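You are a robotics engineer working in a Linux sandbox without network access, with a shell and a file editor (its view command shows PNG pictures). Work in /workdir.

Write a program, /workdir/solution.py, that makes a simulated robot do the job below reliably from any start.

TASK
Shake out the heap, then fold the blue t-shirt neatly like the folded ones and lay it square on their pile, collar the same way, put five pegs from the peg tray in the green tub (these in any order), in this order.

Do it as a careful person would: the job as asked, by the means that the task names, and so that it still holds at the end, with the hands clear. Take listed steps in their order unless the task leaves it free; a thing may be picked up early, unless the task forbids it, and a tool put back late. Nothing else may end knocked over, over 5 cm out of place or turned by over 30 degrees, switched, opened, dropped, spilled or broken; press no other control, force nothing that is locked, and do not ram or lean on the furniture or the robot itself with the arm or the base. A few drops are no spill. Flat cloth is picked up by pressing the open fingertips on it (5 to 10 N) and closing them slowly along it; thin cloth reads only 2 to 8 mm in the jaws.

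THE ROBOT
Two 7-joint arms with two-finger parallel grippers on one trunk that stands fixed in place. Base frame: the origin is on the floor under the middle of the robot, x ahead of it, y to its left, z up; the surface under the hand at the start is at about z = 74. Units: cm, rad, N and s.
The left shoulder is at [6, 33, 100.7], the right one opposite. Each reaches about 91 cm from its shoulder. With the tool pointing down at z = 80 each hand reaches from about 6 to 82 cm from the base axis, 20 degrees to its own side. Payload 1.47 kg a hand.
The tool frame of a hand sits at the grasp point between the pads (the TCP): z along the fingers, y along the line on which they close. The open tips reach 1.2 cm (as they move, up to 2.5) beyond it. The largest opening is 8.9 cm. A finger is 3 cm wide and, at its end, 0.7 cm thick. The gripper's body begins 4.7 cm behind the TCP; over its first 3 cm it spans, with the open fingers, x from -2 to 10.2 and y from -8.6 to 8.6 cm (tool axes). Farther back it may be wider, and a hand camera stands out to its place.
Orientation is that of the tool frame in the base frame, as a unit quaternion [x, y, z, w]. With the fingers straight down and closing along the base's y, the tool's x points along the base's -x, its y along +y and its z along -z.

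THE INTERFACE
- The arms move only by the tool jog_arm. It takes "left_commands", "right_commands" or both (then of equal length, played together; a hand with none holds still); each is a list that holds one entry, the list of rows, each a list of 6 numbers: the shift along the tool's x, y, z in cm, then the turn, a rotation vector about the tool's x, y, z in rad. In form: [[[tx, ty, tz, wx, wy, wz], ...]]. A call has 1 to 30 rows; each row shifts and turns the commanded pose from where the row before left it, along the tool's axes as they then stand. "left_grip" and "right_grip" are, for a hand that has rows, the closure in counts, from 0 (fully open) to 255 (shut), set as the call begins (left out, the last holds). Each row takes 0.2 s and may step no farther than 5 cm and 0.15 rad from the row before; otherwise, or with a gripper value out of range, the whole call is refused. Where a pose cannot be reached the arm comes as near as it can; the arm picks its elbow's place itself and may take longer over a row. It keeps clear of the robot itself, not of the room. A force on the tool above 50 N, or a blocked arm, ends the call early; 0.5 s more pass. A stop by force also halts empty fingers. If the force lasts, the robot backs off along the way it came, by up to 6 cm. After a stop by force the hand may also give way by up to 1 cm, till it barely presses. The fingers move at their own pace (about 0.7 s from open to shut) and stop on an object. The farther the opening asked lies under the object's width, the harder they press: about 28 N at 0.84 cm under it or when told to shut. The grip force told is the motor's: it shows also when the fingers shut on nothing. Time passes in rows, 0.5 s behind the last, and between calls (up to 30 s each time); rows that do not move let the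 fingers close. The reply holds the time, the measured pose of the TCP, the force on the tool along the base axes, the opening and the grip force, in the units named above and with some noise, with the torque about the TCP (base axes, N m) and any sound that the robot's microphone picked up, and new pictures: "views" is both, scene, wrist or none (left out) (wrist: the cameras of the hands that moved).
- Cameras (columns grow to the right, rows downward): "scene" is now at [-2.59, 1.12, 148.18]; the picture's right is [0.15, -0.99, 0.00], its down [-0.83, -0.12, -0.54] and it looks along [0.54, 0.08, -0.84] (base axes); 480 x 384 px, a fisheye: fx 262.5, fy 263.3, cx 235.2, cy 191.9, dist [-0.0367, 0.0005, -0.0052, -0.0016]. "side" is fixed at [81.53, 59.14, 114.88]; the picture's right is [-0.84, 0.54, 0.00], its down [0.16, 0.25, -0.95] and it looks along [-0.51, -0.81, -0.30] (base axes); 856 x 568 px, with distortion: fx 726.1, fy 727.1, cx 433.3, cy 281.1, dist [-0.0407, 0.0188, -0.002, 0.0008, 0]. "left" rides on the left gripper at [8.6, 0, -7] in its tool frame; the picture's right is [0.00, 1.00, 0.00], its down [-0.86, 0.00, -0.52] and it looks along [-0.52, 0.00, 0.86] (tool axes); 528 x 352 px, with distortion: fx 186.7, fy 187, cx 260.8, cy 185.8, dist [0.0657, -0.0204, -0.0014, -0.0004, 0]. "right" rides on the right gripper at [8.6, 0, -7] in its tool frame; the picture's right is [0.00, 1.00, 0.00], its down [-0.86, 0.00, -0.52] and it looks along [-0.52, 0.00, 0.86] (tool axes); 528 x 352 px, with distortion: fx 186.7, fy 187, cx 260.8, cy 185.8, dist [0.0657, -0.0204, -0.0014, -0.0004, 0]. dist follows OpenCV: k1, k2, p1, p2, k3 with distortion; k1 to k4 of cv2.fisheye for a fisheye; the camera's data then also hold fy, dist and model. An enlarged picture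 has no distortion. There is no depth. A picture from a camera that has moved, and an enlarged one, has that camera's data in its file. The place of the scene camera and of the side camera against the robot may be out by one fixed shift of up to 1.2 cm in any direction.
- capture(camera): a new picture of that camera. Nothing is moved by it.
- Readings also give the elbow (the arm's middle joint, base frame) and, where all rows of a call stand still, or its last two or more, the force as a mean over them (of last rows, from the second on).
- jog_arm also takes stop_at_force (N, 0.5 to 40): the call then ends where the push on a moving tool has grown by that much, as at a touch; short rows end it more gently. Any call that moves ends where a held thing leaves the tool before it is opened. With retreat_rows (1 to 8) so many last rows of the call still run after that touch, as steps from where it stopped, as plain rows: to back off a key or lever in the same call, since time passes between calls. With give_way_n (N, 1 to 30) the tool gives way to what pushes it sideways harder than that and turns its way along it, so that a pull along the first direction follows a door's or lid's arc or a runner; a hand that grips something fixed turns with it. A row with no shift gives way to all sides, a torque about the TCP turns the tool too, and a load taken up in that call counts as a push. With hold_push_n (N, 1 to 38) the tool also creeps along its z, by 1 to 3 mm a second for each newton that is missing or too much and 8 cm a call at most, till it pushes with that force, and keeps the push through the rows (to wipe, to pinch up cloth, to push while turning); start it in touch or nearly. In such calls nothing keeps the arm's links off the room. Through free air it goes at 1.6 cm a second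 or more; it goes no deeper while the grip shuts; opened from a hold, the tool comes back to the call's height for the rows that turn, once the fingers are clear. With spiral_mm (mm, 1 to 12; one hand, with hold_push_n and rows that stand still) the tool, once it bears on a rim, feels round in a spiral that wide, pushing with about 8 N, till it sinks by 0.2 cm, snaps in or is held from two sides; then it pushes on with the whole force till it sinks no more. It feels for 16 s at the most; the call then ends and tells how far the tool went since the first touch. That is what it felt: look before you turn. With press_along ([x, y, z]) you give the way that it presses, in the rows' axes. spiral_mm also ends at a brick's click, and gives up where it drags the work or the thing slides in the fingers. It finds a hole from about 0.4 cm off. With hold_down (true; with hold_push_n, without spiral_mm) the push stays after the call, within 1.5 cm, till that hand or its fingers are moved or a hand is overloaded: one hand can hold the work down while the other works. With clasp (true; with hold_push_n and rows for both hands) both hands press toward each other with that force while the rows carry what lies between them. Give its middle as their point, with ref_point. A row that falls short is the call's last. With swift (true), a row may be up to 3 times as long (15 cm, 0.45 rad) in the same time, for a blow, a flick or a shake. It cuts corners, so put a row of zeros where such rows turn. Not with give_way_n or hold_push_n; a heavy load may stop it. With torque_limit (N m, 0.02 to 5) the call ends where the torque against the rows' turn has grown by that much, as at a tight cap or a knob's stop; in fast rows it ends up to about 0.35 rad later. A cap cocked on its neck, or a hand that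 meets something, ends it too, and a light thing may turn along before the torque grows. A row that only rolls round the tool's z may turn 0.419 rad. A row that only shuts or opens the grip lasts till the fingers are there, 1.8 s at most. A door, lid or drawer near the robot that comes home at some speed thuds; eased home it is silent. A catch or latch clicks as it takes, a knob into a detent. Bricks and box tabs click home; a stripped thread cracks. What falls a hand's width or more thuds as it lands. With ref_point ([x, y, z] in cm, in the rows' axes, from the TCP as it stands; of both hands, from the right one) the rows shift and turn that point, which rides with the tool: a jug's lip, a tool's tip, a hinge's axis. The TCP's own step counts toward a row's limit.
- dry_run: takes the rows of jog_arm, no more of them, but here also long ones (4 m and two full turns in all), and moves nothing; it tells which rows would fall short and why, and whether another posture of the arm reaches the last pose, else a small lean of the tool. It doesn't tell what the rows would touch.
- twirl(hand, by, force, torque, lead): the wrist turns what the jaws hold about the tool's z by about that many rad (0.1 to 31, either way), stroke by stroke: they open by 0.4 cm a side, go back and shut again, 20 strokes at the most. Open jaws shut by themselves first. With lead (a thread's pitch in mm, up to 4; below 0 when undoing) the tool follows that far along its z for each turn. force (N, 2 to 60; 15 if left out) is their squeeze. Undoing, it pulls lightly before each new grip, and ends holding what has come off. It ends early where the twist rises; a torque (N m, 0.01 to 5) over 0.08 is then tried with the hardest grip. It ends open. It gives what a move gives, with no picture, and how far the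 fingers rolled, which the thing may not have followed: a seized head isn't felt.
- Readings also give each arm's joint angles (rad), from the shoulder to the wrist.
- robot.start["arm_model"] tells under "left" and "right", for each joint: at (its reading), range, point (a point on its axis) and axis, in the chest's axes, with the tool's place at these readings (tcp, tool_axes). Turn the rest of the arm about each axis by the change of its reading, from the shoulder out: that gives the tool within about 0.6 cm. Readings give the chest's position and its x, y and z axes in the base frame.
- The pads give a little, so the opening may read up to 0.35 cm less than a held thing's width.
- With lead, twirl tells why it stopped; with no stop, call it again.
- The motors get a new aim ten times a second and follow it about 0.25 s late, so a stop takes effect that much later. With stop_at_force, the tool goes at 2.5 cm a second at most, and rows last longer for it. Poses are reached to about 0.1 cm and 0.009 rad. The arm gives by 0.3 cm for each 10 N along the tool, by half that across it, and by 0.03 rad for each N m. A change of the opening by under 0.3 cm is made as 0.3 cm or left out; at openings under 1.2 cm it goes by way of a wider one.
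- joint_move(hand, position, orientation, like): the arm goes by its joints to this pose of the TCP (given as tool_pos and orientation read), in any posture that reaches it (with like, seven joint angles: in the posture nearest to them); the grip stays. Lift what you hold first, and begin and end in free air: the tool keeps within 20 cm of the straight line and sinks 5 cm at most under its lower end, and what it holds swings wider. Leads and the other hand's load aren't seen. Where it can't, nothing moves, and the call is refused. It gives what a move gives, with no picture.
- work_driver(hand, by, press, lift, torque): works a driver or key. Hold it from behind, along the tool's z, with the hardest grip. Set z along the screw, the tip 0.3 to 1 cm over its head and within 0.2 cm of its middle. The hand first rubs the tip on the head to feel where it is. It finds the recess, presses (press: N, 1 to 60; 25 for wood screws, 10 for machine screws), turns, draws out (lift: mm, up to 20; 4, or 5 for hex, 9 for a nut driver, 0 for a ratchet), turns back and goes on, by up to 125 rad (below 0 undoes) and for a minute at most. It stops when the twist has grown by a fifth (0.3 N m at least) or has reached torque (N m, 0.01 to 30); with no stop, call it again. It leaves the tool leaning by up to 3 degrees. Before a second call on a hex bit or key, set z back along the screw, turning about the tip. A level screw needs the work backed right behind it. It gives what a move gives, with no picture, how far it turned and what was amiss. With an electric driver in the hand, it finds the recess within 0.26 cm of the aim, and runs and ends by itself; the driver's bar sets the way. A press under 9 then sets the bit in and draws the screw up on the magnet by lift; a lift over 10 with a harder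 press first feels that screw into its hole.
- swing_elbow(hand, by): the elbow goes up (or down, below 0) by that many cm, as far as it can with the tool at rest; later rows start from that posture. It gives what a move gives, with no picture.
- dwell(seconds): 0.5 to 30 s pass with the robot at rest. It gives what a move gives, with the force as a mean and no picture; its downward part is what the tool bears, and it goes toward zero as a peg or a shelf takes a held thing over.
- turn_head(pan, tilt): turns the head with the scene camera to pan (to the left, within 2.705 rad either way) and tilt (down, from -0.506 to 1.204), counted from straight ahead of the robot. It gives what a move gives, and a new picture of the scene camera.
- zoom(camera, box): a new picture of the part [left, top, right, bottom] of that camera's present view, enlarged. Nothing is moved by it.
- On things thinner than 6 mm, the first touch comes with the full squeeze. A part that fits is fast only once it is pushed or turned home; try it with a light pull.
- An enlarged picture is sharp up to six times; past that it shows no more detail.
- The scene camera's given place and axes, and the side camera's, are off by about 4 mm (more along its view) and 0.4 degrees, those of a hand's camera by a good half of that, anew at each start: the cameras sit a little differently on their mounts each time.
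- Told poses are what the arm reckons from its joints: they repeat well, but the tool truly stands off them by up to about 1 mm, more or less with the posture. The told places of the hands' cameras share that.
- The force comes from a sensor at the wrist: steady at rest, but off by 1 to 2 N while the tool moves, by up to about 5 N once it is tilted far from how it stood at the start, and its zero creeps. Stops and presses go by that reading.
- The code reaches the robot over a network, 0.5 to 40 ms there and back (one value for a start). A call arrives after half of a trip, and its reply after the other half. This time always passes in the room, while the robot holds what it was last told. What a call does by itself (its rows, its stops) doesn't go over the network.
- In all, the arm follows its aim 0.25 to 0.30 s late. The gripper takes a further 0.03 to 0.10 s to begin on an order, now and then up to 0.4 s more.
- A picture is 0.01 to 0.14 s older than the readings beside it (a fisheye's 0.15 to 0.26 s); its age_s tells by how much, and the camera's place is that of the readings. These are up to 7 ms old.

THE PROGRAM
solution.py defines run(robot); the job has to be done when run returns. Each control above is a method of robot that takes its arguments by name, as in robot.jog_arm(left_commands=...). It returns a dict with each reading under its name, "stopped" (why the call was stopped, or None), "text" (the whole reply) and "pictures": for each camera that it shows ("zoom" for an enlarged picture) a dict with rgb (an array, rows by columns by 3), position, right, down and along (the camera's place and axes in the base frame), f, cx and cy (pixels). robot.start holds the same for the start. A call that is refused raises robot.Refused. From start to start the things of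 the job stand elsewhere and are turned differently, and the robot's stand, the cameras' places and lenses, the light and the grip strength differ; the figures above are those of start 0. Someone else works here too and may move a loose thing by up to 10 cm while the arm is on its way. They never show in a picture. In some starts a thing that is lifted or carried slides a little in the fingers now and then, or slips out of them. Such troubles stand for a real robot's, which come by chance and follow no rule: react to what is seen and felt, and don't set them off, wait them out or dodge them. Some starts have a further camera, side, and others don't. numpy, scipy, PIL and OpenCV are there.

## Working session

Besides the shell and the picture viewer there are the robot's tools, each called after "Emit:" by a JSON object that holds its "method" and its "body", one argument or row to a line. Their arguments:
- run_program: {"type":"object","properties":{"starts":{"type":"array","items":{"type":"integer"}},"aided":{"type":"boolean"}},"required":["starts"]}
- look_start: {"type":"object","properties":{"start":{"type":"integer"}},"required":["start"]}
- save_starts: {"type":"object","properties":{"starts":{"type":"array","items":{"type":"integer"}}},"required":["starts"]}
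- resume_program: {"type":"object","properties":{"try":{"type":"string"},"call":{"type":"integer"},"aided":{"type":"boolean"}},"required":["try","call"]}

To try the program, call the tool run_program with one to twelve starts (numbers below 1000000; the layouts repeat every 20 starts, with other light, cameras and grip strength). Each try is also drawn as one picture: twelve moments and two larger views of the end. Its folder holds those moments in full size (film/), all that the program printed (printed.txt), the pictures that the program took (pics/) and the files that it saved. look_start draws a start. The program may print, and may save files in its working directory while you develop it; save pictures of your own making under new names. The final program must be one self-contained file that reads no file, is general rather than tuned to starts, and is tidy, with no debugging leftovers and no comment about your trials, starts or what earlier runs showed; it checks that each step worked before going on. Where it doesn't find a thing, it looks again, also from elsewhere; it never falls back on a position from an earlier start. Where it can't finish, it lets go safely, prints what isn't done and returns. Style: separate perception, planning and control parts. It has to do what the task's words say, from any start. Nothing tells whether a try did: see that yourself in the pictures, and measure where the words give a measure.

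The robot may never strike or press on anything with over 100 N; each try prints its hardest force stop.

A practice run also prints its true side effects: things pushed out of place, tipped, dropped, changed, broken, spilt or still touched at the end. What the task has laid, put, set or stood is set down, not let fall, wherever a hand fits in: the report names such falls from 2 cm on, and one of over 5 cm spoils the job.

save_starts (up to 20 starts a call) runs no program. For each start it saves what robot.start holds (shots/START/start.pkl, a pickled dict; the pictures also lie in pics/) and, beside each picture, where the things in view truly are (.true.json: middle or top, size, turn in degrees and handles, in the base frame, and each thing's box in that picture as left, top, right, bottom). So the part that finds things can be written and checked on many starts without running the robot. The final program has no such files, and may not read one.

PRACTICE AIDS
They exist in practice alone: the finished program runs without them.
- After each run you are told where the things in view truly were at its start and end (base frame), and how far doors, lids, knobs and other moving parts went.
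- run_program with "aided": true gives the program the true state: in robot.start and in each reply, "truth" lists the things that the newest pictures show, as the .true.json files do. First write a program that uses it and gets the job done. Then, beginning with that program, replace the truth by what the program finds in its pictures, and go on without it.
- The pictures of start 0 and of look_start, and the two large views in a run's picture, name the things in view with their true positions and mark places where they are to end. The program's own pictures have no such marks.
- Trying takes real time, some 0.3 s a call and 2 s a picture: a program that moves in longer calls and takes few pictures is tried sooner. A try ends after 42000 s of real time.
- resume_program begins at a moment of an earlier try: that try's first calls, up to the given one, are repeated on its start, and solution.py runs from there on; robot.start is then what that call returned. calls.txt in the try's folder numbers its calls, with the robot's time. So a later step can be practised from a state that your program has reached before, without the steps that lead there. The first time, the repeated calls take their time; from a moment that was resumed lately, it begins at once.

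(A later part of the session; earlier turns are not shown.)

```bash
cd /workdir; sed -n 1,330p dev/src/f_job.py
```

```text
# --------------------------------------------------------------------- job

PEGS = 5
FRONT_CONTRAST = 0.02
CREASE_ALLOWANCE = vec(1.0, -0.4)  # the creases are set this much farther apart than the pile is long and wide
OVERHANG = 2.2                     # how far the shirt may reach beyond the pile
LAST_ATTEMPT = 1200                # the latest time at which the shirt is begun anew, in s


class Job:
    """The steps of the task."""

    def __init__(self, robot):
        self.arms = Arms(robot)
        self.room = self.tray_way = None
        self.tray_moved = self.stacked = False

    @property
    def middle(self):
        return plan_middle(self.room)

    # looking

    def search(self, hand, find, name):
        """Looks for a thing with the head, then with a hand's camera from several places."""
        side = SIDE[hand]
        thing = find(self.arms.zoom(Box((48, side * 42), 0, (52, 70)).corners()))
        for spot in ((48, side * 36), (66, side * 33), (48, 5), (68, side * 5)):
            if not thing:
                self.arms.take_posture({hand: aim(spot, 106)})
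                thing = find(self.arms.capture(hand))
        if not thing:
            raise Trouble(name + " can't be found")
        return thing

    def home_in(self, hand, find, name, guess, z, ahead=0.0, tolerance=2.5):
        """Brings a hand over a thing and finds it with that hand's camera, until it is where it was expected."""
        for _ in range(6):
            goal = {hand: aim(guess.at(ahead, 0), z, guess.yaw)}
            if hand in self.arms.holding or norm(self.arms.tip(hand)[:2] - guess.origin) < 12:
                self.arms.lift(goal)
                self.arms.move(goal)
            else:
                self.arms.take_posture(goal)
            picture = self.arms.capture(hand)
            thing = find(picture, window(guess.origin, norm(guess.size) / 2 + 11))
            if thing and norm(thing.origin - guess.origin) < tolerance and abs(wrap(thing.yaw - guess.yaw, np.pi)) < 0.3:
                return thing, picture
            guess = thing or self.search(hand, lambda picture: find(picture, WHOLE_TABLE), name)
        raise Trouble(name + " can't be made out")

    def see_pile(self, guess, top):
        self.arms.still(["left"], jaws=8)
        pile, picture = self.home_in("left", lambda picture, box: find_pile(picture, top - 0.3, box), "the pile",
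                                     guess, top + 27, ahead=6)
        return pile, find_linen_tray(picture, pile)

    def see(self, z=TABLE + 0.6, wide=False):
        """The loose shirt as it lies now."""
        half = 62 if wide else 39
        picture = self.arms.zoom([self.middle.at(-6, half), self.middle.at(-6, -half), self.middle.at(72, 0)])
        return Cloth(picture, self.room, self.arms.links(), z)

    def survey(self):
        """Finds the things on the table with the hands' cameras and sets the head's camera right by them."""
        arms = self.arms
        arms.park()
        arms.look()
        pile = self.search("left", lambda picture: find_pile(picture, TABLE + 3), "the pile")
        arms.take_posture({"left": aim(pile.origin, TABLE + 22)})
        arms.move({"left": aim(pile.origin, TABLE + 13)}, jaws={"left": 0})
        arms.move({"left": aim(pile.origin, TABLE + 1)}, stop_at_force=3)
        top = arms.tip("left")[2]
        arms.move({"left": aim(pile.origin, TABLE + 16)})
        pile, tray = self.see_pile(pile, top)
        seen = find_pile(arms.zoom(Box(pile.origin, 0, (52, 48)).corners()), top - 0.3, window(pile.origin, 28))
        shift = outline_shift(arms.view, seen.outline, pile.outline) if seen else np.zeros(2)
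        anchors = [(vec(*pile.at(8, 4) + shift, top), vec(*pile.at(8, 4), top))] if seen else []

        row = Box.around(np.vstack([peg.corners() for peg in self.search("right", find_pegs, "the pegs")]))
        arms.take_posture({"right": aim(row.origin + [1, 3], TABLE + 22)})
        picture = arms.capture("right")
        pegs = find_pegs(picture, window(row.origin, 24), 0.1) or self.search("right", find_pegs, "the pegs")
        peg_tray = find_peg_tray(picture, pegs)
        tub = self.search("right", find_tub, "the tub")
        tub = self.home_in("right", find_tub, "the tub", tub, TABLE + 20, tolerance=4)[0]
        arms.park(["right"])
        seen = find_pegs(arms.zoom(Box(peg_tray.origin, 0, (30, 34)).corners()), window(peg_tray.origin, 18), 0.1)
        if len(seen) == len(pegs):
            anchors.append([vec(*np.mean([peg.origin for peg in some], 0), PEG_LEVEL) for some in (seen, pegs)])
        if anchors:
            arms.mount_error = find_mount_error(arms.view, *np.array(anchors).transpose(1, 0, 2))
        arms.park()
        edge = find_table_edge(arms.zoom(Box((25, 8), 0, (30, 44)).corners()), 8)
        self.room = Room(edge, pile, top, tray, peg_tray, tub)
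        log('survey edge', edge, 'top', top, 'pile', pile, 'tray', tray, 'pegs', peg_tray, 'tub', tub, 'middle', self.middle, 'lane', plan_lane(self.room))  #DEV
        log('   anchors', [a - b for a, b in anchors], arms.mount_error[:3], np.degrees(arms.mount_error[3:]))  #DEV

    # shaking out

    def trail(self, hand):
        """Shakes the shirt from one hand and draws it out on the table, so that what hung lowest lies nearest."""
        arms, side = self.arms, SIDE[hand]
        start = Frame((self.room.edge, min(self.middle.origin[1], 5) if hand == "left" else self.middle.origin[1]), 0)
        at = lambda frame, u, v, z: {hand: aim(frame.at(u, side * v), TABLE + z)}
        arms.move({hand: arms.shifted(hand, z=10)}, at(self.middle, 22, 4, 50), at(self.middle, 19, 4, 78))
        arms.shake(vec(0, 0, 11), 3)
        arms.note('hang')  #DEV
        arms.move(at(start, 9, 1, 77), at(self.middle, 28, 7, 50), at(self.middle, 48, 11, 33),
                  at(self.middle, 55, 13, 20), step=4)

    def pinch_anywhere(self):
        """A pinch at a tip of the shirt or, if it has been put there, on top of the pile."""
        room = self.room
        try:
            cloth = self.see(wide=True)
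            return pinch_farthest(SIDE, cloth, room, cloth.middle + [3, 0])
        except Trouble:
            if not self.tray_moved:
                raise
        return Pinch("left", room.pile.at(-8, 0), room.pile.v, opening=6.5, z=room.top + 2)

    def take_ends(self):
        """Picks the heap up and gets the right hand on a corner of the hem, and the left on the end farthest from it."""
        arms = self.arms
        first = self.pinch_anywhere()
        arms.pinch([first])
        self.trail(first.hand)
        arms.move({first.hand: arms.shifted(first.hand, z=-15)})
        held = arms.tip(first.hand)[:2]
        arms.release([first.hand])
        arms.park()
        arms.note('trailed')  #DEV
        arms.pinch([pinch_farthest(["right"], self.see(), self.room, held)])
        self.trail("right")
        arms.note('trailed')  #DEV
        arms.pinch([pinch_farthest(["left"], self.see(), self.room, arms.tip("right")[:2])])

    def shake_open(self, offset=(0, 0)):
        """Holds the shirt up taut, shakes it and lays it down away from the robot, without letting go."""
        arms, frame = self.arms, Frame(self.middle.origin + offset, 0)
        half = np.clip(arms.span() / 2 - 2, 12, 21)
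        arms.move({hand: arms.shifted(hand, z=6) for hand in SIDE}, abreast(frame, 22, half, TABLE + 40),
                  abreast(frame, 19, half, HANG))
        arms.tighten(2.4, 4)
        half = arms.span() / 2 - 0.9
        arms.move(abreast(frame, 19, half, HANG))
        arms.shake(vec(9, 0, 6), 2)
        arms.note('two-hand hang')  #DEV
        arms.move(abreast(frame, 8, half, HANG), abreast(frame, 8, half, HANG - 10), abreast(frame, 34, half, TABLE + 33),
                  abreast(frame, 51, min(half, 24), TABLE + 13), abreast(frame, 54, min(half, 21), TABLE + 5), step=4)
        arms.note('laid')  #DEV

    def take_second_corner(self, cloth, held, keeper):
        """With one hand on a corner of the hem, the other reaches under that arm for the second one."""
        arms, taker = self.arms, OTHER[keeper]
        spot = pinch_beside(cloth, self.room, held, keeper, taker).point
        arms.move({keeper: aim(held + [-12, 35 * SIDE[keeper]], TABLE + 28)}, step=3.5)
        arms.release([taker])
        arms.park([taker])
        arms.note('raised')  #DEV
        cloth = self.see()
        arms.pinch([pinch_tip(cloth, self.room, {taker: -0.5 * distances(cloth.points, spot) - 9 * cloth.broad_bend}, 0.45)])

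    def take_hem(self):
        """Shakes the shirt open and regrasps it, round by round, until the hands have the corners of its hem.

        The keeper is the hand that has one of them already. Held by both sleeves, the shirt shows the whole hem.
        """
        arms, keeper, offset = self.arms, "right", np.zeros(2)
        for _ in range(5):
            if time.time() - _T0 > 5800: raise Trouble('DEV front end took too long')  #DEV
            self.shake_open(offset)
            cloth, held = self.see(), (arms.tip("left") + arms.tip("right"))[:2] / 2
            corners = find_hem(cloth, held)
            pinches = corners and pinch_hem(corners, cloth, self.room)
            log('   next', 'HEM' if pinches else 'hem out of reach' if corners else 'lowest' if not keeper else 'sleeve' if hung_by_sleeve(cloth, held, OTHER[keeper]) else 'second corner')  #DEV
            if pinches:
                arms.release(SIDE)
                return arms.pinch(pinches)
            if corners and not offset.any():
                offset = np.clip(self.middle.at(19, 0) - np.mean(list(corners.values()), 0), [-4, -8], [4, 8])
                continue
            if keeper and not hung_by_sleeve(cloth, held, OTHER[keeper]):
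                return self.take_second_corner(cloth, held, keeper)
            pinch = pinch_beside(cloth, self.room, held, keeper, keeper) if keeper else pinch_lowest(cloth, self.room, held)
            keeper, offset = None if keeper else pinch.hand, np.zeros(2)
            arms.release([pinch.hand])
            arms.pinch([pinch])
        raise Trouble("the shirt's hem did not come out")

    def hang_by_hem(self, lane):
        """Lifts the shirt by its hem, pulls that straight and shakes it. Gives half the distance between the hands."""
        arms, foot = self.arms, Frame((self.room.edge, lane.origin[1]), 0)
        now = wrap(bearing(arms.tip("left") - arms.tip("right")) - QUARTER)
        half, centre = np.clip(arms.span() / 2 - 1, 17, 20.5), (arms.tip("left") + arms.tip("right"))[:2] / 2
        arms.move({hand: arms.shifted(hand, z=7) for hand in SIDE},
                  abreast(Frame((centre + foot.at(22, 0)) / 2, now / 2), 0, half, TABLE + 26, QUARTER),
                  abreast(foot, 22, half, TABLE + 45, QUARTER), abreast(foot, 20, half, HANG, QUARTER))
        arms.tighten(3.6, 1.6, widest=50)
        half = arms.span() / 2 - 0.25
        arms.move(abreast(foot, 20, half, HANG, QUARTER))
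        arms.shake(vec(9, 0, 7), 2)
        arms.note('hem hang')  #DEV
        return half

    def lay_out(self, lane, half):
        """Lays the upper part of the shirt, held by its hem, along the lane."""
        end = min(53, 85 - lane.origin[0])
        self.arms.move(abreast(lane, 1, half, HANG, QUARTER), abreast(lane, 2, half, HANG - 6, QUARTER),
                       abreast(lane, end, half, TABLE + 14, 1.05), step=3.5)
        self.arms.note('hem lay')  #DEV

    def front_is_up(self, body):
        contrast = scoop_contrast(self.arms.zoom(Box(body.at(6, 0), 0, (26, 30)).corners()), body)
        t = self.arms.truth(); front = t and t['own_corners'][0][1] < t['own_corners'][1][1]; log('   FACING', f'{contrast:.4f}', 'truth front', front)  #DEV
        if t: return front  #DEV
        return contrast > FRONT_CONTRAST

    def change_hands(self, lane, half):
        """Turns the hanging shirt round: lays its hem down sideways and takes each corner with the other hand."""
        arms, foot = self.arms, Frame((self.room.edge, lane.origin[1]), 0)
        end = Frame((self.room.edge + 5.5 + half, max(self.room.free_strip()[0] + 8, -7)), -QUARTER)
        arms.move(abreast(foot, 43, half, TABLE + 31, QUARTER), abreast(foot, 24, half, HANG - 6, QUARTER))
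        arms.move(abreast(Frame(end.at(-20, -3), -0.3), 0, half, TABLE + 52, QUARTER),
                  abreast(Frame(end.at(-26, -1), -0.9), 0, half, TABLE + 37, QUARTER),
                  abreast(end, -28, half, TABLE + 25, QUARTER), abreast(end, -8, half, TABLE + 8, 1.0),
                  abreast(end, -3, half, TABLE + 3, 0.8), abreast(end, 0, half, TABLE + 2.4, 0.8), step=3.5)
        arms.note('sideways')  #DEV
        arms.release(SIDE, dict.fromkeys(SIDE, 2 * end.u))
        arms.park()
        cloth = self.see()
        corners = {hand: cloth.tip(end.u - side * end.v, end.at(1.5, -side * (half + 0.5)), 6) for hand, side in SIDE.items()}
        pinches = all(corner is not None for corner in corners.values()) and pinch_hem(corners, cloth, self.room)
        if not pinches:
            raise Trouble("the hem's corners can't be reached")
        arms.pinch(pinches)

    def spread(self):
        """Shakes the heap out and lays the shirt on its front, still held by its hem. Gives its frame."""
        wanted = lane = plan_lane(self.room)
        self.take_ends()
        self.take_hem()
        failures, corrected = 0, False
        for _ in range(8):
            if time.time() - _T0 > 7200: raise Trouble('DEV front end took too long')  #DEV
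            half = self.hang_by_hem(lane)
            if failures == 2 or not 18.5 < half < 22.8:
                log('   not the hem, half', half)  #DEV
                self.take_hem()
                failures = 0
                continue
            self.lay_out(lane, half)
            body = find_body(self.see(), lane)
            if body is None:
                failures += 1
                lane = Frame(wanted.at(2 * (failures % 2), 0), 0)
            elif self.front_is_up(body):
                self.change_hands(lane, half)
            elif has_room(self.room, body) or corrected and body.origin[0] > self.room.edge - 0.5:
                return body
            else:
                miss = (wanted.origin - body.origin) * [1, 0.8]
                lane, corrected = Frame(lane.origin + np.clip(miss, [0, -5], [4, 5]), 0), True
                log('   no room, lane', lane)  #DEV
        raise Trouble("the shirt did not come to lie flat")

    # folding

    def follow(self, flap, within=2.0):
        """Looks where the shirt has slid to while the hands have a flap. Gives its outline, unless the arms hide it."""
        with suppress(Trouble):
            cloth = self.see(TABLE + 1)
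            if flap.rest is not None:
                flap.shirt = track(cloth, flap.shirt, flap.rest, within)
            return cloth

    def turn_over(self, flap, corrections=5):
        """Carries a raised flap over, draws it on until the crease is in its place, and lets it go."""
        arms = self.arms
        arms.move(flap.aims(0, 0.85), flap.aims(-0.55, 0.5), flap.aims(-1, 0.12), step=2.4)
        for _ in range(corrections):
            cloth = self.follow(flap)
            beyond = cloth and flap.overshoot(cloth)
            log('   overshoot', beyond, 'further', flap.further, 'tension', arms.tension())  #DEV
            if not beyond or max(beyond.values()) < 0.45 and min(beyond.values()) > -1:
                break
            again = bool(min(beyond.values()) < -1)
            for hand, error in beyond.items():
                flap.further[hand] += np.clip(1.7 * error, -8, 8) - 2 * again if again else np.clip(1.7 * error, -0.5, 8)
            if max(flap.further.values()) > 7:
                raise Trouble("a crease does not come to its place")
            flap.slacken(np.clip(0.2 * (arms.tension() - 3), 0, 1))
            arms.move(*[flap.aims(-0.3, 0.6), flap.aims(0.15, 0.85), flap.aims(-0.55, 0.5)] * again,
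                      flap.aims(-1, 0.12), step=2)
        arms.move(flap.aims(-1, 0), step=1.5)
        arms.release(SIDE, dict.fromkeys(SIDE, -2.2 * flap.crease.u), 2.2)
        arms.park()

    def fold_across(self, body, length):
        """Folds the hem, which the hands hold, back to the shoulders."""
        arms, flap = self.arms, Flap(body, Frame((length, 0), 0), (-19, 19), 8)
        for hand, side in SIDE.items():
            flap.hold(hand, body.at(DROP, body.local(arms.tip(hand)[:2])[1]), body.yaw - side * 1.05)
        flap.slacken(1.1)
        arms.move(flap.aims(0.4, 0.65), step=2.5)
        self.turn_over(flap)
        arms.note('crossed')  #DEV
        return flap.shirt

    def see_folded(self, guess, across):
        """The shirt that is folded to its length: its outline, its frame and that length."""
        cloth = self.see(TABLE + 1)
        frame = find_folded(cloth, guess, across)
        length = np.nanmedian([cloth.reach(frame, 0, 1, v) for v in np.linspace(*across, 7)])
        log('   folded', frame, 'length', length, [cloth.reach(frame, 0, 1, v) for v in (20, 12, 0, -12, -20)], 'left', [cloth.reach(frame, 1, 1, u) for u in range(4, 36, 5)], 'right', [cloth.reach(frame, 1, -1, u) for u in range(4, 36, 5)])  #DEV
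        if not abs(length - self.room.pile.size[0] - 1.3) < 3:
            raise Trouble("the shirt is not folded to its length")
        return cloth, frame, length

    def draw_sleeve_out(self, flap, hand):
        """Draws a pinched sleeve outward until the shirt begins to follow."""
        arms, before = self.arms, flap.crease
        outward = unit(before.u + 0.25 * flap.shirt.u)
        arms.move({hand: arms.shifted(hand, z=3.5), OTHER[hand]: arms.shifted(OTHER[hand], z=0.6)})
        level = flap.shirt.local(arms.tip(hand)[:2])[0]
        start = flap.shirt.at(level, 0)
        for _ in range(4):
            goal = arms.shifted(hand, 2 * outward)
            if (goal[:2] - start) @ before.u > 34 or norm(goal[:2] - SHOULDER[hand][:2]) > REACH + 2:
```

```bash
cd /workdir; sed -n 330,630p dev/src/f_job.py
```

```text
            if (goal[:2] - start) @ before.u > 34 or norm(goal[:2] - SHOULDER[hand][:2]) > REACH + 2:
                break
            arms.move({hand: goal}, step=1)
            self.follow(flap)
            if (flap.shirt.at(level, 0) - start) @ before.u > 0.4:
                break
        flap.hold(hand, arms.tip(hand)[:2] + 0.5 * before.u, *arms.aims[hand][3:5])
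        arms.note('sleeve out'); log('   places', flap.places)  #DEV

    def slide_right(self, flap, shift):
        """Draws the whole shirt to the right by its raised flap."""
        flat = flap.aims(1, 0)
        raised = lambda by: {hand: goal + vec(0, -by, 8, 0, 0, 0) for hand, goal in flat.items()}
        self.arms.move(raised(-3.5), raised(shift - 2.8), step=1.6)
        flap.shirt = Frame(flap.shirt.origin - [0, shift], flap.shirt.yaw)
        self.arms.note('slid'); log('   shift', shift, 'expected', flap.shirt)  #DEV
        self.follow(flap, 5)

    def fold_side(self, cloth, frame, length, hand, offset):
        """Folds one side in, with its sleeve, at an offset from the collar's middle."""
        arms, side, outline = self.arms, SIDE[hand], frame.local(cloth.points)
        end = np.nanmin([cloth.reach(frame, 0, 1, side * 19), length + 2])
        corner = pinch_side(hand, side, frame, cloth, self.room, np.arange(end - 2.4, end - 9, -0.5),
                            yaw=frame.yaw, opening=4.4, z=TABLE + 0.3)
        arms.pinch([pinch_shoulder(OTHER[hand], side, frame, cloth, self.room, opening=4.4, lean=0.65), corner])
        flap = Flap(frame, Frame((0, side * offset), side * QUARTER), sorted((-side * 7, -side * (length - 2))), 2,
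                    rest=outline[side * outline[:, 1] < 3])
        flap.hold(hand, corner.point - 1.8 * corner.outward, *corner.aim[3:5])
        self.draw_sleeve_out(flap, OTHER[hand])
        flap.slacken(0.6)
        shift = plan_slide(self.room, flap.shirt)
        if hand == "right" and shift > 1.5:
            self.slide_right(flap, shift)
        else:
            arms.move(flap.aims(0.8, 0.4), step=2.2)
        self.turn_over(flap, corrections=5 if hand == "right" else 0)
        arms.note('side ' + hand)  #DEV
        return flap.shirt

    def fold(self, frame):
        """Folds the shirt to the size of the pile. Gives its frame."""
        length, width = self.room.pile.size + CREASE_ALLOWANCE
        frame = self.fold_across(frame, length)
        frame = self.fold_side(*self.see_folded(frame, (-18, 18)), "right", width / 2)
        cloth, frame, length = self.see_folded(frame, (-2, 19))
        first = np.nanmedian([cloth.reach(frame, 1, -1, u) for u in range(8, 34, 2)])
        if not abs(first - width / 2) < 3:
            raise Trouble("the first side did not stay folded")
        return self.fold_side(cloth, frame, length, "left", width / 2)

    # stacking

    def see_packet(self, frame):
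        """The outline and the rectangle of the folded shirt."""
        cloth = self.see(TABLE + 1)
        packet = find_packet(cloth, frame)
        log('   packet', packet, 'collar', packet and find_collar(cloth, frame, 5), 'gap', packet and packet.gap(cloth.points).max())  #DEV
        if not packet or np.any(np.abs(packet.size - self.room.pile.size - [1.3, 0]) > [3, 6]):
            raise Trouble("the shirt is not folded to the size of the pile")
        return cloth, packet

    def slide_tray(self, way):
        """Slides the linen tray, with its pile, through some frames by the middle of a long rim."""
        arms, room = self.arms, self.room
        tray = room.tray
        rim = lambda frame, z: {"left": aim(frame.at(0, 0.05 - tray.size[1] / 2 - 0.25 * (z - TABLE - 0.55)),
                                            z, frame.yaw, 0, 0.25)}
        arms.take_posture(rim(tray, TABLE + 15))
        arms.move(rim(tray, TABLE + 3.5), jaws={"left": 2.3})
        arms.move(rim(tray, TABLE + 0.55), step=2, stop_at_force=5)
        arms.still(["left"], jaws=0)
        arms.note('rim')  #DEV
        held = 0.25 < arms.opening("left") < 1.1 and arms.tip("left")[2] < TABLE + 1
        if held:
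            arms.move(*[rim(frame, TABLE + 0.55) for frame in way], step=1.5)
            end = way[-1]
            room.tray = Box(end.origin, end.yaw, tray.size)
            room.pile = Box(end.at(*tray.local(room.pile.origin)), end.yaw + room.pile.yaw - tray.yaw, room.pile.size)
            arms.note('slid tray'); log('   torque', arms.state['left_wrist_torque'])  #DEV
        arms.still(["left"], jaws=2.3)
        arms.move(rim(room.tray, TABLE + 14))
        return held

    def bring_pile(self, cloth):
        """Brings the pile beside the folded shirt, to where both hands reach it, with its collar to the left."""
        room = self.room
        for _ in range(4):
            room.pile, room.tray = self.see_pile(room.pile, room.top)
            log('   pile', room.pile, 'tray', room.tray)  #DEV
            if not self.tray_moved:
                self.tray_way = plan_tray_way(room, room.tray, cloth.points[:, 1].max())
            end = self.tray_way[-1]
            if norm(room.tray.origin - end.origin) < 2.5 and abs(room.tray.yaw - end.yaw) < 0.12:
                return
            self.tray_moved |= self.slide_tray(self.tray_way[-1:] if self.tray_moved else self.tray_way)
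        raise Trouble("the linen tray did not come along")

    def lay_on_pile(self, places, tab, variant):
        """Lays the shirt, which hangs from its right edge, on the pile in an S: the left flap, then the rest over it."""
        arms, pile, top = self.arms, self.room.pile, self.room.top
        base, half = Frame(pile.origin, pile.yaw - np.pi), pile.size[1] / 2 + 0.25
        turning, height = -half - 1, 2 * half - tab + 1.5
        hold = lambda v, z, lag=0.3: along_edge(base, places, v, top + z, lag)
        arms.move(hold(turning + 46 - height, 46), step=2)
        arms.still(SIDE, 3)
        arms.note('above'); self.shot(top + 22)  #DEV
        arms.move(hold(turning, height), step=1.5)
        arms.note('turning'); self.shot(top + 12)  #DEV
        low = (2.2, 3.2)[variant]
        arms.move(hold(half - tab - 6, low + 6, 0.15), hold(half - tab, low, 0), step=1.5)
        arms.note('put'); self.shot(top + 3)  #DEV
        arms.release(SIDE, opening=(2.6, 4.5)[variant])
        arms.move(hold(half - tab + (3.5, 2.5)[variant], low + (2.5, 3)[variant], 0), hold(half + 2, 12, 0), step=1.2)
        self.stacked = True

    def stack(self, frame):
        """Lifts the folded shirt by its right edge and lays it on the pile, which turns its front up."""
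        self.bring_pile(self.see_packet(frame)[0])
        self.arms.park()
        arms, (cloth, packet) = self.arms, self.see_packet(frame)
        code = int(abs(arms.robot.start['right_tool_pos'][0]) * 100); deep, variant, inner = code % 2, code // 2 % 2, code // 4 % 2; log('   VARIANT deep', deep, 'release', variant, 'inner', inner)  #DEV
        opening, inset, near = (4.4, 5.6)[deep], (0.9, 1.6)[deep], (8.5, 10.5)[inner]
        length = packet.size[0]
        points = {hand: packet.at(u, inset - cloth.reach(packet, 1, -1, u, 1.5))
                  for hand, u in (("left", near - length / 2), ("right", length / 2 - 3))}
        if np.isnan(list(points.values())).any():
            raise Trouble("the folded shirt's edge is not in sight")
        edge = Frame(points["left"], bearing(points["right"] - points["left"]))
        base = Frame(edge.at(edge.local(packet.origin)[0], 0), edge.yaw)
        places = {hand: base.local(point)[0] for hand, point in points.items()}
        arms.pinch([Pinch(hand, point, -base.v, base.yaw, opening, z=TABLE + 0.5) for hand, point in points.items()])
        arms.move(along_edge(base, places, 2, TABLE + 7), along_edge(Frame(base.at(-2, 11), -0.3), places, 0, TABLE + 25),
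                  along_edge(Frame((46, base.origin[1] + 22), -1), places, 0, TABLE + 47, 0.15), step=2)
        arms.note('packet hang'); self.shot(TABLE + 25)  #DEV
        self.lay_on_pile(places, inset + opening / 2, variant)
        self.record('released')  #DEV
        pile = self.room.pile; base = Frame(pile.origin, pile.yaw - np.pi); v = pile.size[1] / 2 - inset  #DEV
        arms.pinch([Pinch(hand, base.at(places[hand], v), base.v, base.yaw, opening, z=self.room.top + 0.5) for hand in SIDE])  #DEV
        arms.move(along_edge(base, places, v - 2, self.room.top + 7, 0.1), along_edge(base, places, -8, self.room.top + 26, 0.3), step=2)  #DEV
        self.lay_on_pile(places, inset + opening / 2, 1 - variant); self.record('relaid')  #DEV

    def shot(self, z):  #DEV
        arms = self.arms; c = (arms.tip('left') + arms.tip('right')) / 2; h = max(c[2] - z, 6)  #DEV
        p = arms.view.project(np.array([(c[0] + a, c[1] + b, z + d) for a in (-22, 8) for b in (-22, 26) for d in (-h, h)]))  #DEV
        arms.call('zoom', camera='scene', box=[int(x) for x in np.r_[np.clip(p.min(0), 0, (480, 384)), np.clip(p.max(0), 0, (480, 384))]])  #DEV
        with suppress(arms.robot.Refused): arms.call('capture', camera='side')  #DEV
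    def record(self, tag):  #DEV
        arms, pile = self.arms, self.room.pile; self.overhang()  #DEV
        arms.zoom(Box(pile.origin, 0, (50, 46)).corners()); arms.note(tag); log('     ', arms.truth(), [t for t in arms.reply.get('truth', []) if 'folded' in t['name']][:1])  #DEV
        with suppress(arms.robot.Refused): arms.call('capture', camera='side')  #DEV
    def overhang(self):
        """How far the shirt reaches beyond the pile, seen from above the far end and from above the near half."""
        arms, pile, top = self.arms, self.room.pile, self.room.top
        arms.lift(SIDE)
        arms.park(["right"])
        arms.still(["left"], jaws=8)
        beyond = []
        for u, edges in ((9, [0, 1, 3]), (-11, [1, 2, 3])):
            arms.take_posture({"left": aim(pile.at(u, 0), top + 27, pile.yaw)})
            stack = find_pile(arms.capture("left"), top + 2, window(pile.origin, 32))
            if not stack:
                return np.inf
            local = pile.local(stack.outline)
            beyond += [np.r_[local.max(0) - pile.size / 2, -local.min(0) - pile.size / 2][edges]]
        log('   STACK far,left,right / left,near,right', *beyond)  #DEV
        return float(np.max(beyond))

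    def clear_tray(self):
        """Lifts the shirt away from the linen tray, or off the pile, and sets it down in the middle."""
        pinch = self.pinch_anywhere()
        self.arms.pinch([pinch])
        self.stacked = False
        self.arms.move({pinch.hand: self.arms.shifted(pinch.hand, z=12)},
                       {pinch.hand: aim(self.middle.at(22, 18 * (pinch.hand == "left")), TABLE + 62)})
        self.let_go()

    def return_tray(self):
        for _ in range(3):
            if self.tray_moved:
                self.tray_moved = not self.slide_tray(self.tray_way[::-1])
        self.arms.park()

    # pegs

    def loose_peg(self, picture, box):
        """Of the pegs that are not in the tub, the one nearest to the middle of a window."""
        pegs = [peg for peg in find_pegs(picture, box, 0.1 if box[1] - box[0] < 50 else 0.2)
                if self.room.tub.gap(peg.origin) > 0]
        return min(pegs, key=lambda peg: norm(peg.origin - [np.mean(box[:2]), np.mean(box[2:])]), default=None)

    def move_peg(self, guess, slot):
        """Puts the loose peg that is nearest to a guess in the tub. Tells whether it got there."""
        arms, room = self.arms, self.room
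        peg = self.home_in("right", self.loose_peg, "a peg", guess, TABLE + 12, tolerance=1.2)[0]
        arms.move({"right": aim(peg.origin, TABLE + 3.5, peg.yaw)}, jaws={"right": 3.2})
        arms.move({"right": aim(peg.origin, TABLE + 0.8, peg.yaw)}, step=1.5, stop_at_force=6)
        if arms.tip("right")[2] < TABLE + 1.6:
            arms.still(["right"], jaws=0.8)
        arms.note('peg')  #DEV
        if not 1.1 < arms.opening("right") < 2.3:
            arms.still(["right"], jaws=3.2)
            return False
        arms.holding.add("right")
        room.tub = self.home_in("right", find_tub, "the tub", room.tub, TABLE + 13)[0]
        place = lambda z: {"right": aim(room.tub.at(0, slot), z, room.tub.yaw)}
        arms.move(place(TABLE + 5))
        arms.move(place(TABLE + 0.8), step=1.5, stop_at_force=3)
        arrived = arms.opening("right") > 1.1
        arms.note('in tub')  #DEV
        arms.release(["right"], opening=2.6)
        arms.lift(["right"])
        return arrived

    def put_pegs(self):
        """Gives the number of pegs that are in the tub."""
        done = 0
        for _ in range(3 * PEGS):
            if done == PEGS:
                break
            tray = self.room.peg_tray
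            guess = Box(tray.at(0, 8 - 4 * done), tray.yaw, (7, 2))
            try:
                done += self.move_peg(guess, (-2.6, 2.6, 0, -1.3, 1.3)[done])
            except Trouble:
                log('TROUBLE peg', sys.exc_info()[1])  #DEV
                self.let_go()
        self.arms.park()
        return done

    # the whole

    def let_go(self):
        """Sets down what the hands still hold, in the middle of the table, and puts them aside."""
        arms = self.arms
        for _ in range(3):
            try:
                arms.holding = {hand for hand in arms.holding if 0.1 < arms.opening(hand) < 2.3}
                empty = set(SIDE) - arms.holding
                if empty:
                    arms.release(empty, opening=3)
                    arms.park(empty)
                if any(arms.tip(hand)[2] > TABLE + 4 for hand in arms.holding):
                    half = min(arms.span() / 2, 14) if len(arms.holding) == 2 else 0
                    z = max(arms.tip(hand)[2] for hand in arms.holding)
                    for u, height in ((22, max(z, TABLE + 20)), (40, TABLE + 16), (44, TABLE + 3)):
                        aims = abreast(self.middle, u, half, height)
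                        arms.move({hand: np.r_[aims[hand][:3], arms.aims[hand][3], 0, 0] for hand in arms.holding})
                if arms.holding:
                    arms.release(arms.holding, opening=3)
                return arms.park()
            except Trouble:
                log('TROUBLE let_go', sys.exc_info()[1])  #DEV
                continue

    def shirt(self):
        """Shakes out, folds and stacks the shirt, and begins anew if that goes wrong. Gives what is amiss, if anything."""
        amiss = None
        for _ in range(5):
            if time.time() - _T0 > 3000: break  #DEV
            if self.arms.state["clock"] > LAST_ATTEMPT:
                break
            try:
                if self.tray_moved:
                    self.clear_tray()
                    self.return_tray()
                self.stack(self.fold(self.spread()))
                return None  #DEV
                if self.overhang() <= OVERHANG:
                    return None
                amiss = "the shirt does not lie square on the pile"
            except Trouble as trouble:
                amiss = str(trouble)
                log('TROUBLE', amiss); self.arms.note('trouble'); self.arms.call('capture', camera='scene')  #DEV
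                self.let_go()
        return amiss


def run(robot):
    job = Job(robot)
    try:
        job.survey()
        amiss = job.shirt()
        job.return_tray()
        if amiss:
            print("Not done:", amiss)
        if job.tray_moved:
            print("Not done: the linen tray is not back in its place")
        if not job.stacked:
            print("Not done: the shirt is not on the pile, and so the pegs are left in their tray")
        elif job.put_pegs() < PEGS:
            print("Not done: not all pegs are in the tub")
    except Trouble as trouble:
        job.let_go()
        print("Not done:", trouble)
    except Exception:  #DEV
        import traceback; log(traceback.format_exc()); print(traceback.format_exc())  #DEV
    job.arms.note('end')  #DEV
```

```bash
cd /workdir; cat dev/src/c_see.py
```

```text
WHOLE_TABLE = (20, 105, -72, 88)
TRAY_RIM, TUB_RIM, PEG_LEVEL = TABLE + 1.2, TABLE + 6, TABLE + 1.8

HALF_WIDTH = 23.3


class Room:
    """What stands on the table."""

    def __init__(self, edge, pile, top, tray, peg_tray, tub):
        self.edge, self.pile, self.top, self.tray, self.peg_tray, self.tub = edge, pile, top, tray, peg_tray, tub

    def clearance(self, points):
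        """How far these points are from the trays, the tub and the table's edge."""
        gaps = [box.gap(points) for box in (self.tray, self.peg_tray, self.tub)]
        return np.min(gaps + [points[..., 0] - self.edge], 0)

    def free_strip(self):
        """From which y to which the table is free."""
        return max(box.corners()[:, 1].max() for box in (self.peg_tray, self.tub)), self.tray.corners()[:, 1].min()


def find_table_edge(picture, y):
    """The x at which the bright table top ends toward the robot."""
    plan = Plan(picture, TABLE, (10, 40, y - 20, y + 20))
    light = np.log(plan.rgb.mean(2) + 10)
    rise = gaussian_filter1d(np.median(np.gradient(light, axis=0), axis=1), 1.5)
    peak = (rise >= np.roll(rise, 1)) & (rise >= np.roll(rise, -1)) & (rise > 0.35 * rise.max())
    return float(plan.x[peak, 0].max())


def find_pile(picture, top, box=WHOLE_TABLE):
    """The rectangle of the largest blue thing that fills one, with its outline."""
    plan = Plan(picture, top, box, 0.25)
    for patch in plan.patches(blue_mask(plan.rgb), 500):
        outline = plan.outline(patch)
        pile = Box.around(outline).lengthwise()
        if cv2.contourArea(outline.astype(np.float32)) > 0.78 * pile.size.prod():
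            pile.outline = outline
            return pile
    return None


def find_tub(picture, box=WHOLE_TABLE):
    """The green tub's rim, with u across its narrow way."""
    plan = Plan(picture, TUB_RIM, box, 0.25)
    for patch in plan.patches(green_mask(plan.rgb), 60):
        tub = Box.around(plan.points(patch))
        if tub.size[0] > tub.size[1]:
            tub = Box(tub.origin, wrap(tub.yaw + np.pi / 2, np.pi), tub.size[::-1])
        if tub.size[1] < 26:
            return tub
    return None


def find_pegs(picture, box=WHOLE_TABLE, cell=0.2):
    """The orange pegs, with u along each."""
    plan = Plan(picture, PEG_LEVEL, box, cell)
    mask = cv2.morphologyEx(orange_mask(plan.rgb).astype(np.uint8), cv2.MORPH_CLOSE, np.ones((3, 3), np.uint8))
    pegs = []
    for patch in plan.patches(mask, 3):
        points = plan.points(patch)
        along = np.linalg.svd(points - points.mean(0), full_matrices=False)[2][0]
        peg = Box.aligned(points, wrap(bearing(along), np.pi))
        if 4.5 < peg.size[0] < 11 and peg.size[1] < 5:
            pegs.append(peg)
    return pegs


def fit_tray(picture, guess, reach, turns, ends=True):
    """A cream tray near a guess, by the step in yellowness at its rim. Without ends only its sides are fitted."""
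    plan = Plan(picture, TRAY_RIM, window(guess.origin, norm(guess.size) / 2 + reach + 1))
    yellow = tint(plan.rgb, 1, 2)
    yellow = np.where(blue_mask(plan.rgb) | orange_mask(plan.rgb) | green_mask(plan.rgb), np.nan, yellow)
    shifts, along = np.arange(-reach, reach, 0.1)[:, None], np.linspace(-0.35, 0.35, 40)[None]
    best = -np.inf, guess
    for yaw in guess.yaw + np.arange(-turns, turns + 0.001, 0.01):
        frame, total, limits = Frame(guess.origin, yaw), 0, np.outer(guess.size / 2, [-1, 1])
        for axis, end in np.ndindex(2, 2):
            if axis == 0 and not ends:
                continue
            out = (guess.size[axis] / 2 + shifts) * (2 * end - 1)
            line = np.broadcast_arrays(out, along * guess.size[1 - axis])
            rows = plan.values(yellow, frame.at(*(line[::-1] if axis else line)))
            step = np.nan_to_num(np.clip(rows[:-6] - rows[6:], -0.06, 0.06)).mean(1)
            total += step.max()
            limits[axis, end] = out[np.argmax(gaussian_filter1d(step, 2)) + 3, 0]
        if total > best[0]:
            best = total, Box(frame.at(*limits.mean(1)), yaw, np.ptp(limits, axis=1))
    return best[1]


def find_linen_tray(picture, pile):
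    return fit_tray(picture, Box(pile.origin, pile.yaw, pile.size + [2, 5.5]), 2.5, 0.05, ends=False)


def find_peg_tray(picture, pegs):
    row = Box.around(np.vstack([peg.corners() for peg in pegs]))
    return fit_tray(picture, Box(row.origin, row.yaw, row.size + [6, 3]), 2.5, 0.12)


def outline_shift(picture, seen, true):
    """How far a thing's outline is seen off its true place, by the edges that face away from the camera."""
    outward = normals(true, 3)
    away = np.sum(outward * (true - picture.place[:2]), axis=1) > 0.15 * distances(true, picture.place[:2])
    true, outward, tree, shift = true[away], outward[away], cKDTree(seen), np.zeros(2)
    for tolerance in (4, 3, 2, 1, 0.7, 0.5):
        misfit = np.sum((seen[tree.query(true + shift)[1]] - true - shift) * outward, axis=1)
        near = np.abs(misfit) < tolerance
        shift += np.linalg.lstsq(outward[near], misfit[near], rcond=None)[0]
    return shift


def find_mount_error(picture, seen, true):
    """The least shift and turn of the head camera that bring places seen with it onto their true ones."""
    pixels = picture.project(seen)

    def misfit(error):
        off = Picture(picture.data, error).project(true) - pixels
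        return np.r_[off.ravel() / 0.5, error[:3] / 0.8, error[3:] / 0.005]

    return least_squares(misfit, np.zeros(6), x_scale=[1] * 3 + [0.01] * 3).x


class Cloth:
    """The outline of the loose shirt, without the stretches where an arm or the pile hides it."""

    def __init__(self, picture, room, rods, z=TABLE + 0.6):
        plan = Plan(picture, z, (room.edge - 12, 105, -50, 80), 0.25)
        corners = room.pile.corners()
        pile = np.vstack([picture.cast(at_height(corners, level), z) for level in (TABLE, room.top)])
        parts = plan.patches(blue_mask(plan.rgb) & ~plan.cover(pile, 0.9), 20)
        outlines = [plan.outline(part) for part in parts if plan.points(part)[:, 0].max() > room.edge + 3]
        if not outlines:
            raise Trouble("the shirt is not in sight")
        self.all, self.all_outward = np.vstack(outlines), np.vstack([normals(outline, 4) for outline in outlines])
        cut = plan.cover(pile, 1.6) | (cv2.erode(plan.rgb.max(2), np.ones((7, 7))) == 0)
        self.sure = ~picture.hidden(at_height(self.all, z), rods) & (plan.values(np.float32(cut), self.all) < 0.5)
        if self.sure.sum() < 20:
            raise Trouble("the shirt is hidden")
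        self.points, self.outward = self.all[self.sure], self.all_outward[self.sure]
        self.sharp_bend, self.bend, self.broad_bend = (
            np.hstack([bends(outline, span) for outline in outlines])[self.sure] for span in (3, 6, 34))
        self.middle = plan.points(parts[0]).mean(0)

    def tip(self, direction, near=None, within=5.0):
        """The point that stands out farthest in a direction, or None."""
        points = self.points if near is None else self.points[distances(self.points, near) < within]
        return points[np.argmax(points @ direction)] if len(points) else None

    def pointing(self, tip):
        """The direction in which the cloth points at a tip."""
        return unit(tip - self.all[distances(self.all, tip) < 4].mean(0))

    def reach(self, frame, axis, sign, at, band=1.0):
        """How far the cloth reaches along one axis of a frame, at a place on the other; nan where it isn't seen."""
        local = frame.local(self.points)
        found = sign * local[np.abs(local[:, 1 - axis] - at) < band, axis]
        return float(found.max()) if len(found) else np.nan


def find_hem(cloth, held):
    """The hem's corners, by hand, if the shirt lies before the holding hands with a long, straight end. Else None."""
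    free = cloth.points[cloth.points[:, 0] < held[0] - 12]
    if not len(free):
        return None
    corners = {hand: free[np.argmax(free @ [-1, 0.9 * side])] for hand, side in SIDE.items()}
    across = corners["left"] - corners["right"]
    width, depth = norm(across), held[0] - max(corner[0] for corner in corners.values())
    if not 34 < width < 51 or depth < 25 or abs(bearing(across) - QUARTER) > 0.28:
        return None
    end = Frame(corners["right"], bearing(leftward(across)))
    bulge = [cloth.reach(end, 0, 1, -v) for v in np.linspace(2, width - 2, 15)]
    return corners if -1.5 < np.nanmin(bulge) and np.nanmax(bulge) < 4.8 else None


def hung_by_sleeve(cloth, held, hand):
    """Whether a hand has the tip of a sleeve rather than the neck, by how deep the shirt hung on its side."""
    return cloth.reach(Frame(held, 0), 0, -1, 8 * SIDE[hand], 1.5) > 26.7


def find_collar(cloth, frame, within):
    """The point midway between the neck's two corners, near a frame's origin. Else None."""
    sharp = (cloth.sharp_bend > 0.5) & (distances(cloth.points, frame.origin) < within + 8)
    corners = list(zip(cloth.points[sharp], cloth.sharp_bend[sharp]))
    best = 0, None
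    for (left, one), (right, other) in permutations(corners, 2):
        neck = Frame((left + right) / 2, bearing(left - right) - QUARTER)
        if 12 < norm(left - right) < 16 and abs(wrap(neck.yaw - frame.yaw)) < 0.35 \
                and norm(neck.origin - frame.origin) < within and one + other > best[0] \
                and all(-3.5 < cloth.reach(neck, 0, -1, v) < 0.3 for v in (-2.5, 2.5)):
            best = one + other, neck.origin
    return best[1]


def find_body(cloth, lane):
    """The frame of a shirt whose upper part lies flat along a lane, by its neck and its sides. Else None."""
    collar = find_collar(cloth, lane, 11)
    log('   collar', collar)  #DEV
    if collar is None:
        return None
    frame = Frame(collar, lane.yaw)
    left, right = (cloth.reach(frame, 1, side, 35, 3) for side in (1, -1))
    left = left if left > 0 else 2 * HALF_WIDTH - right
    body = Frame(collar, bearing(frame.at(35, (left - right) / 2) - collar))
    folded_in = any(0 < cloth.reach(body, 1, side, 15, 6) < 24 for side in (1, -1))
    log('   body', body, 'width', left + right, 'shoulders', [cloth.reach(body, 1, side, 15, 6) for side in (1, -1)])  #DEV
    return body if 43.5 < left + right < 51 and not folded_in and abs(body.yaw - lane.yaw) < 0.2 else None


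def find_edge(cloth, frame, axis, sign, places):
    """A straight edge of the folded shirt: how far it lies along an axis at 0 on the other, and its slope. Else None."""
    reach = np.array([cloth.reach(frame, axis, sign, at, 0.5) for at in places])
    seen = reach > (25 if axis == 0 else 8)
    if seen.sum() < 6:
        return None
    slope, offset = theilslopes(reach[seen], places[seen], method="joint")[:2]
    return offset, slope


def find_folded(cloth, guess, across):
    """The frame of a shirt that is folded to its length, by its collar and by the given stretch of its far crease.

    What is hidden is taken from the guess.
    """
    collar = find_collar(cloth, guess, 5)
    frame = Frame(guess.origin if collar is None else collar, guess.yaw)
    crease = find_edge(cloth, frame, 0, 1, np.arange(*across))
    log('   located', collar, crease)  #DEV
    return Frame(frame.origin, frame.yaw - (np.clip(crease[1], -0.2, 0.2) if crease else 0))


def track(cloth, guess, pattern, within):
    """The frame in which a part of the outline that was seen before fits the cloth now, or else the guess."""
    tree, pivot, frame = cKDTree(cloth.points), pattern.mean(0), guess
    for tolerance in np.geomspace(within, 0.7, 8):
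        points, centre = frame.at(*pattern.T), frame.at(*pivot)
        gap, nearest = tree.query(points)
        outward, near = cloth.outward[nearest], gap < tolerance
        misfit = np.sum((cloth.points[nearest] - points) * outward, axis=1)[near]
        lever = np.sum((points - centre)[:, ::-1] * [-1, 1] * outward, axis=1)
        effect = np.column_stack([outward, lever / 15])[near]
        step = np.linalg.solve(effect.T @ effect + 2 * np.eye(3), effect.T @ misfit)
        turned = Frame(centre + step[:2], frame.yaw + step[2] / 15)
        frame = Frame(turned.at(*-pivot), turned.yaw)
    log('   track', frame, 'fit', int(near.sum()), 'of', len(gap), 'collar', find_collar(cloth, frame, 5))  #DEV
    return frame if near.sum() > 18 and norm(frame.origin - guess.origin) < 1.5 * within else guess


def find_packet(cloth, guess):
    """The rectangle of the folded shirt, with u from its collar to its crease. Else None."""
    sides = [find_edge(cloth, guess, 1, side, np.arange(8.0, 32)) for side in (1, -1)]
    if not all(sides):
        return None
    (left, one), (right, other) = sides
    frame = Frame(guess.at(0, (left - right) / 2), guess.yaw + (one - other) / 2)
    crease = find_edge(cloth, frame, 0, 1, np.arange(-5.0, 5))
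    if not crease:
        return None
    near = -np.nanmean([cloth.reach(frame, 0, -1, v, 3) for v in (-7, 7)])
    return Box(frame.at((near + crease[0]) / 2, 0), frame.yaw, (crease[0] - near, left + right + 20 * (one + other)))


def scoop_contrast(picture, collar):
    """How clearly the seam of a neck that is cut deep, as at a shirt's front, shows in this frame."""
    plan = Plan(picture, TABLE + 0.8, window(collar.at(6, 0), 17), 0.1)
    light = np.log(plan.rgb.mean(2).astype(np.float32) + 5)
    seams = np.clip(cv2.GaussianBlur(light, (0, 0), 4.5) - cv2.GaussianBlur(light, (0, 0), 1.2), -0.05, 0.05)
    depth, middle, bend, v = np.meshgrid(np.arange(5.5, 11, 0.1), np.arange(-2, 2.1, 0.5), np.arange(0.05, 0.13, 0.01),
                                         np.linspace(-6, 6, 40), indexing="ij")
    return float(plan.values(seams, collar.at(depth - bend * v ** 2, middle + v)).mean(-1).max())
```

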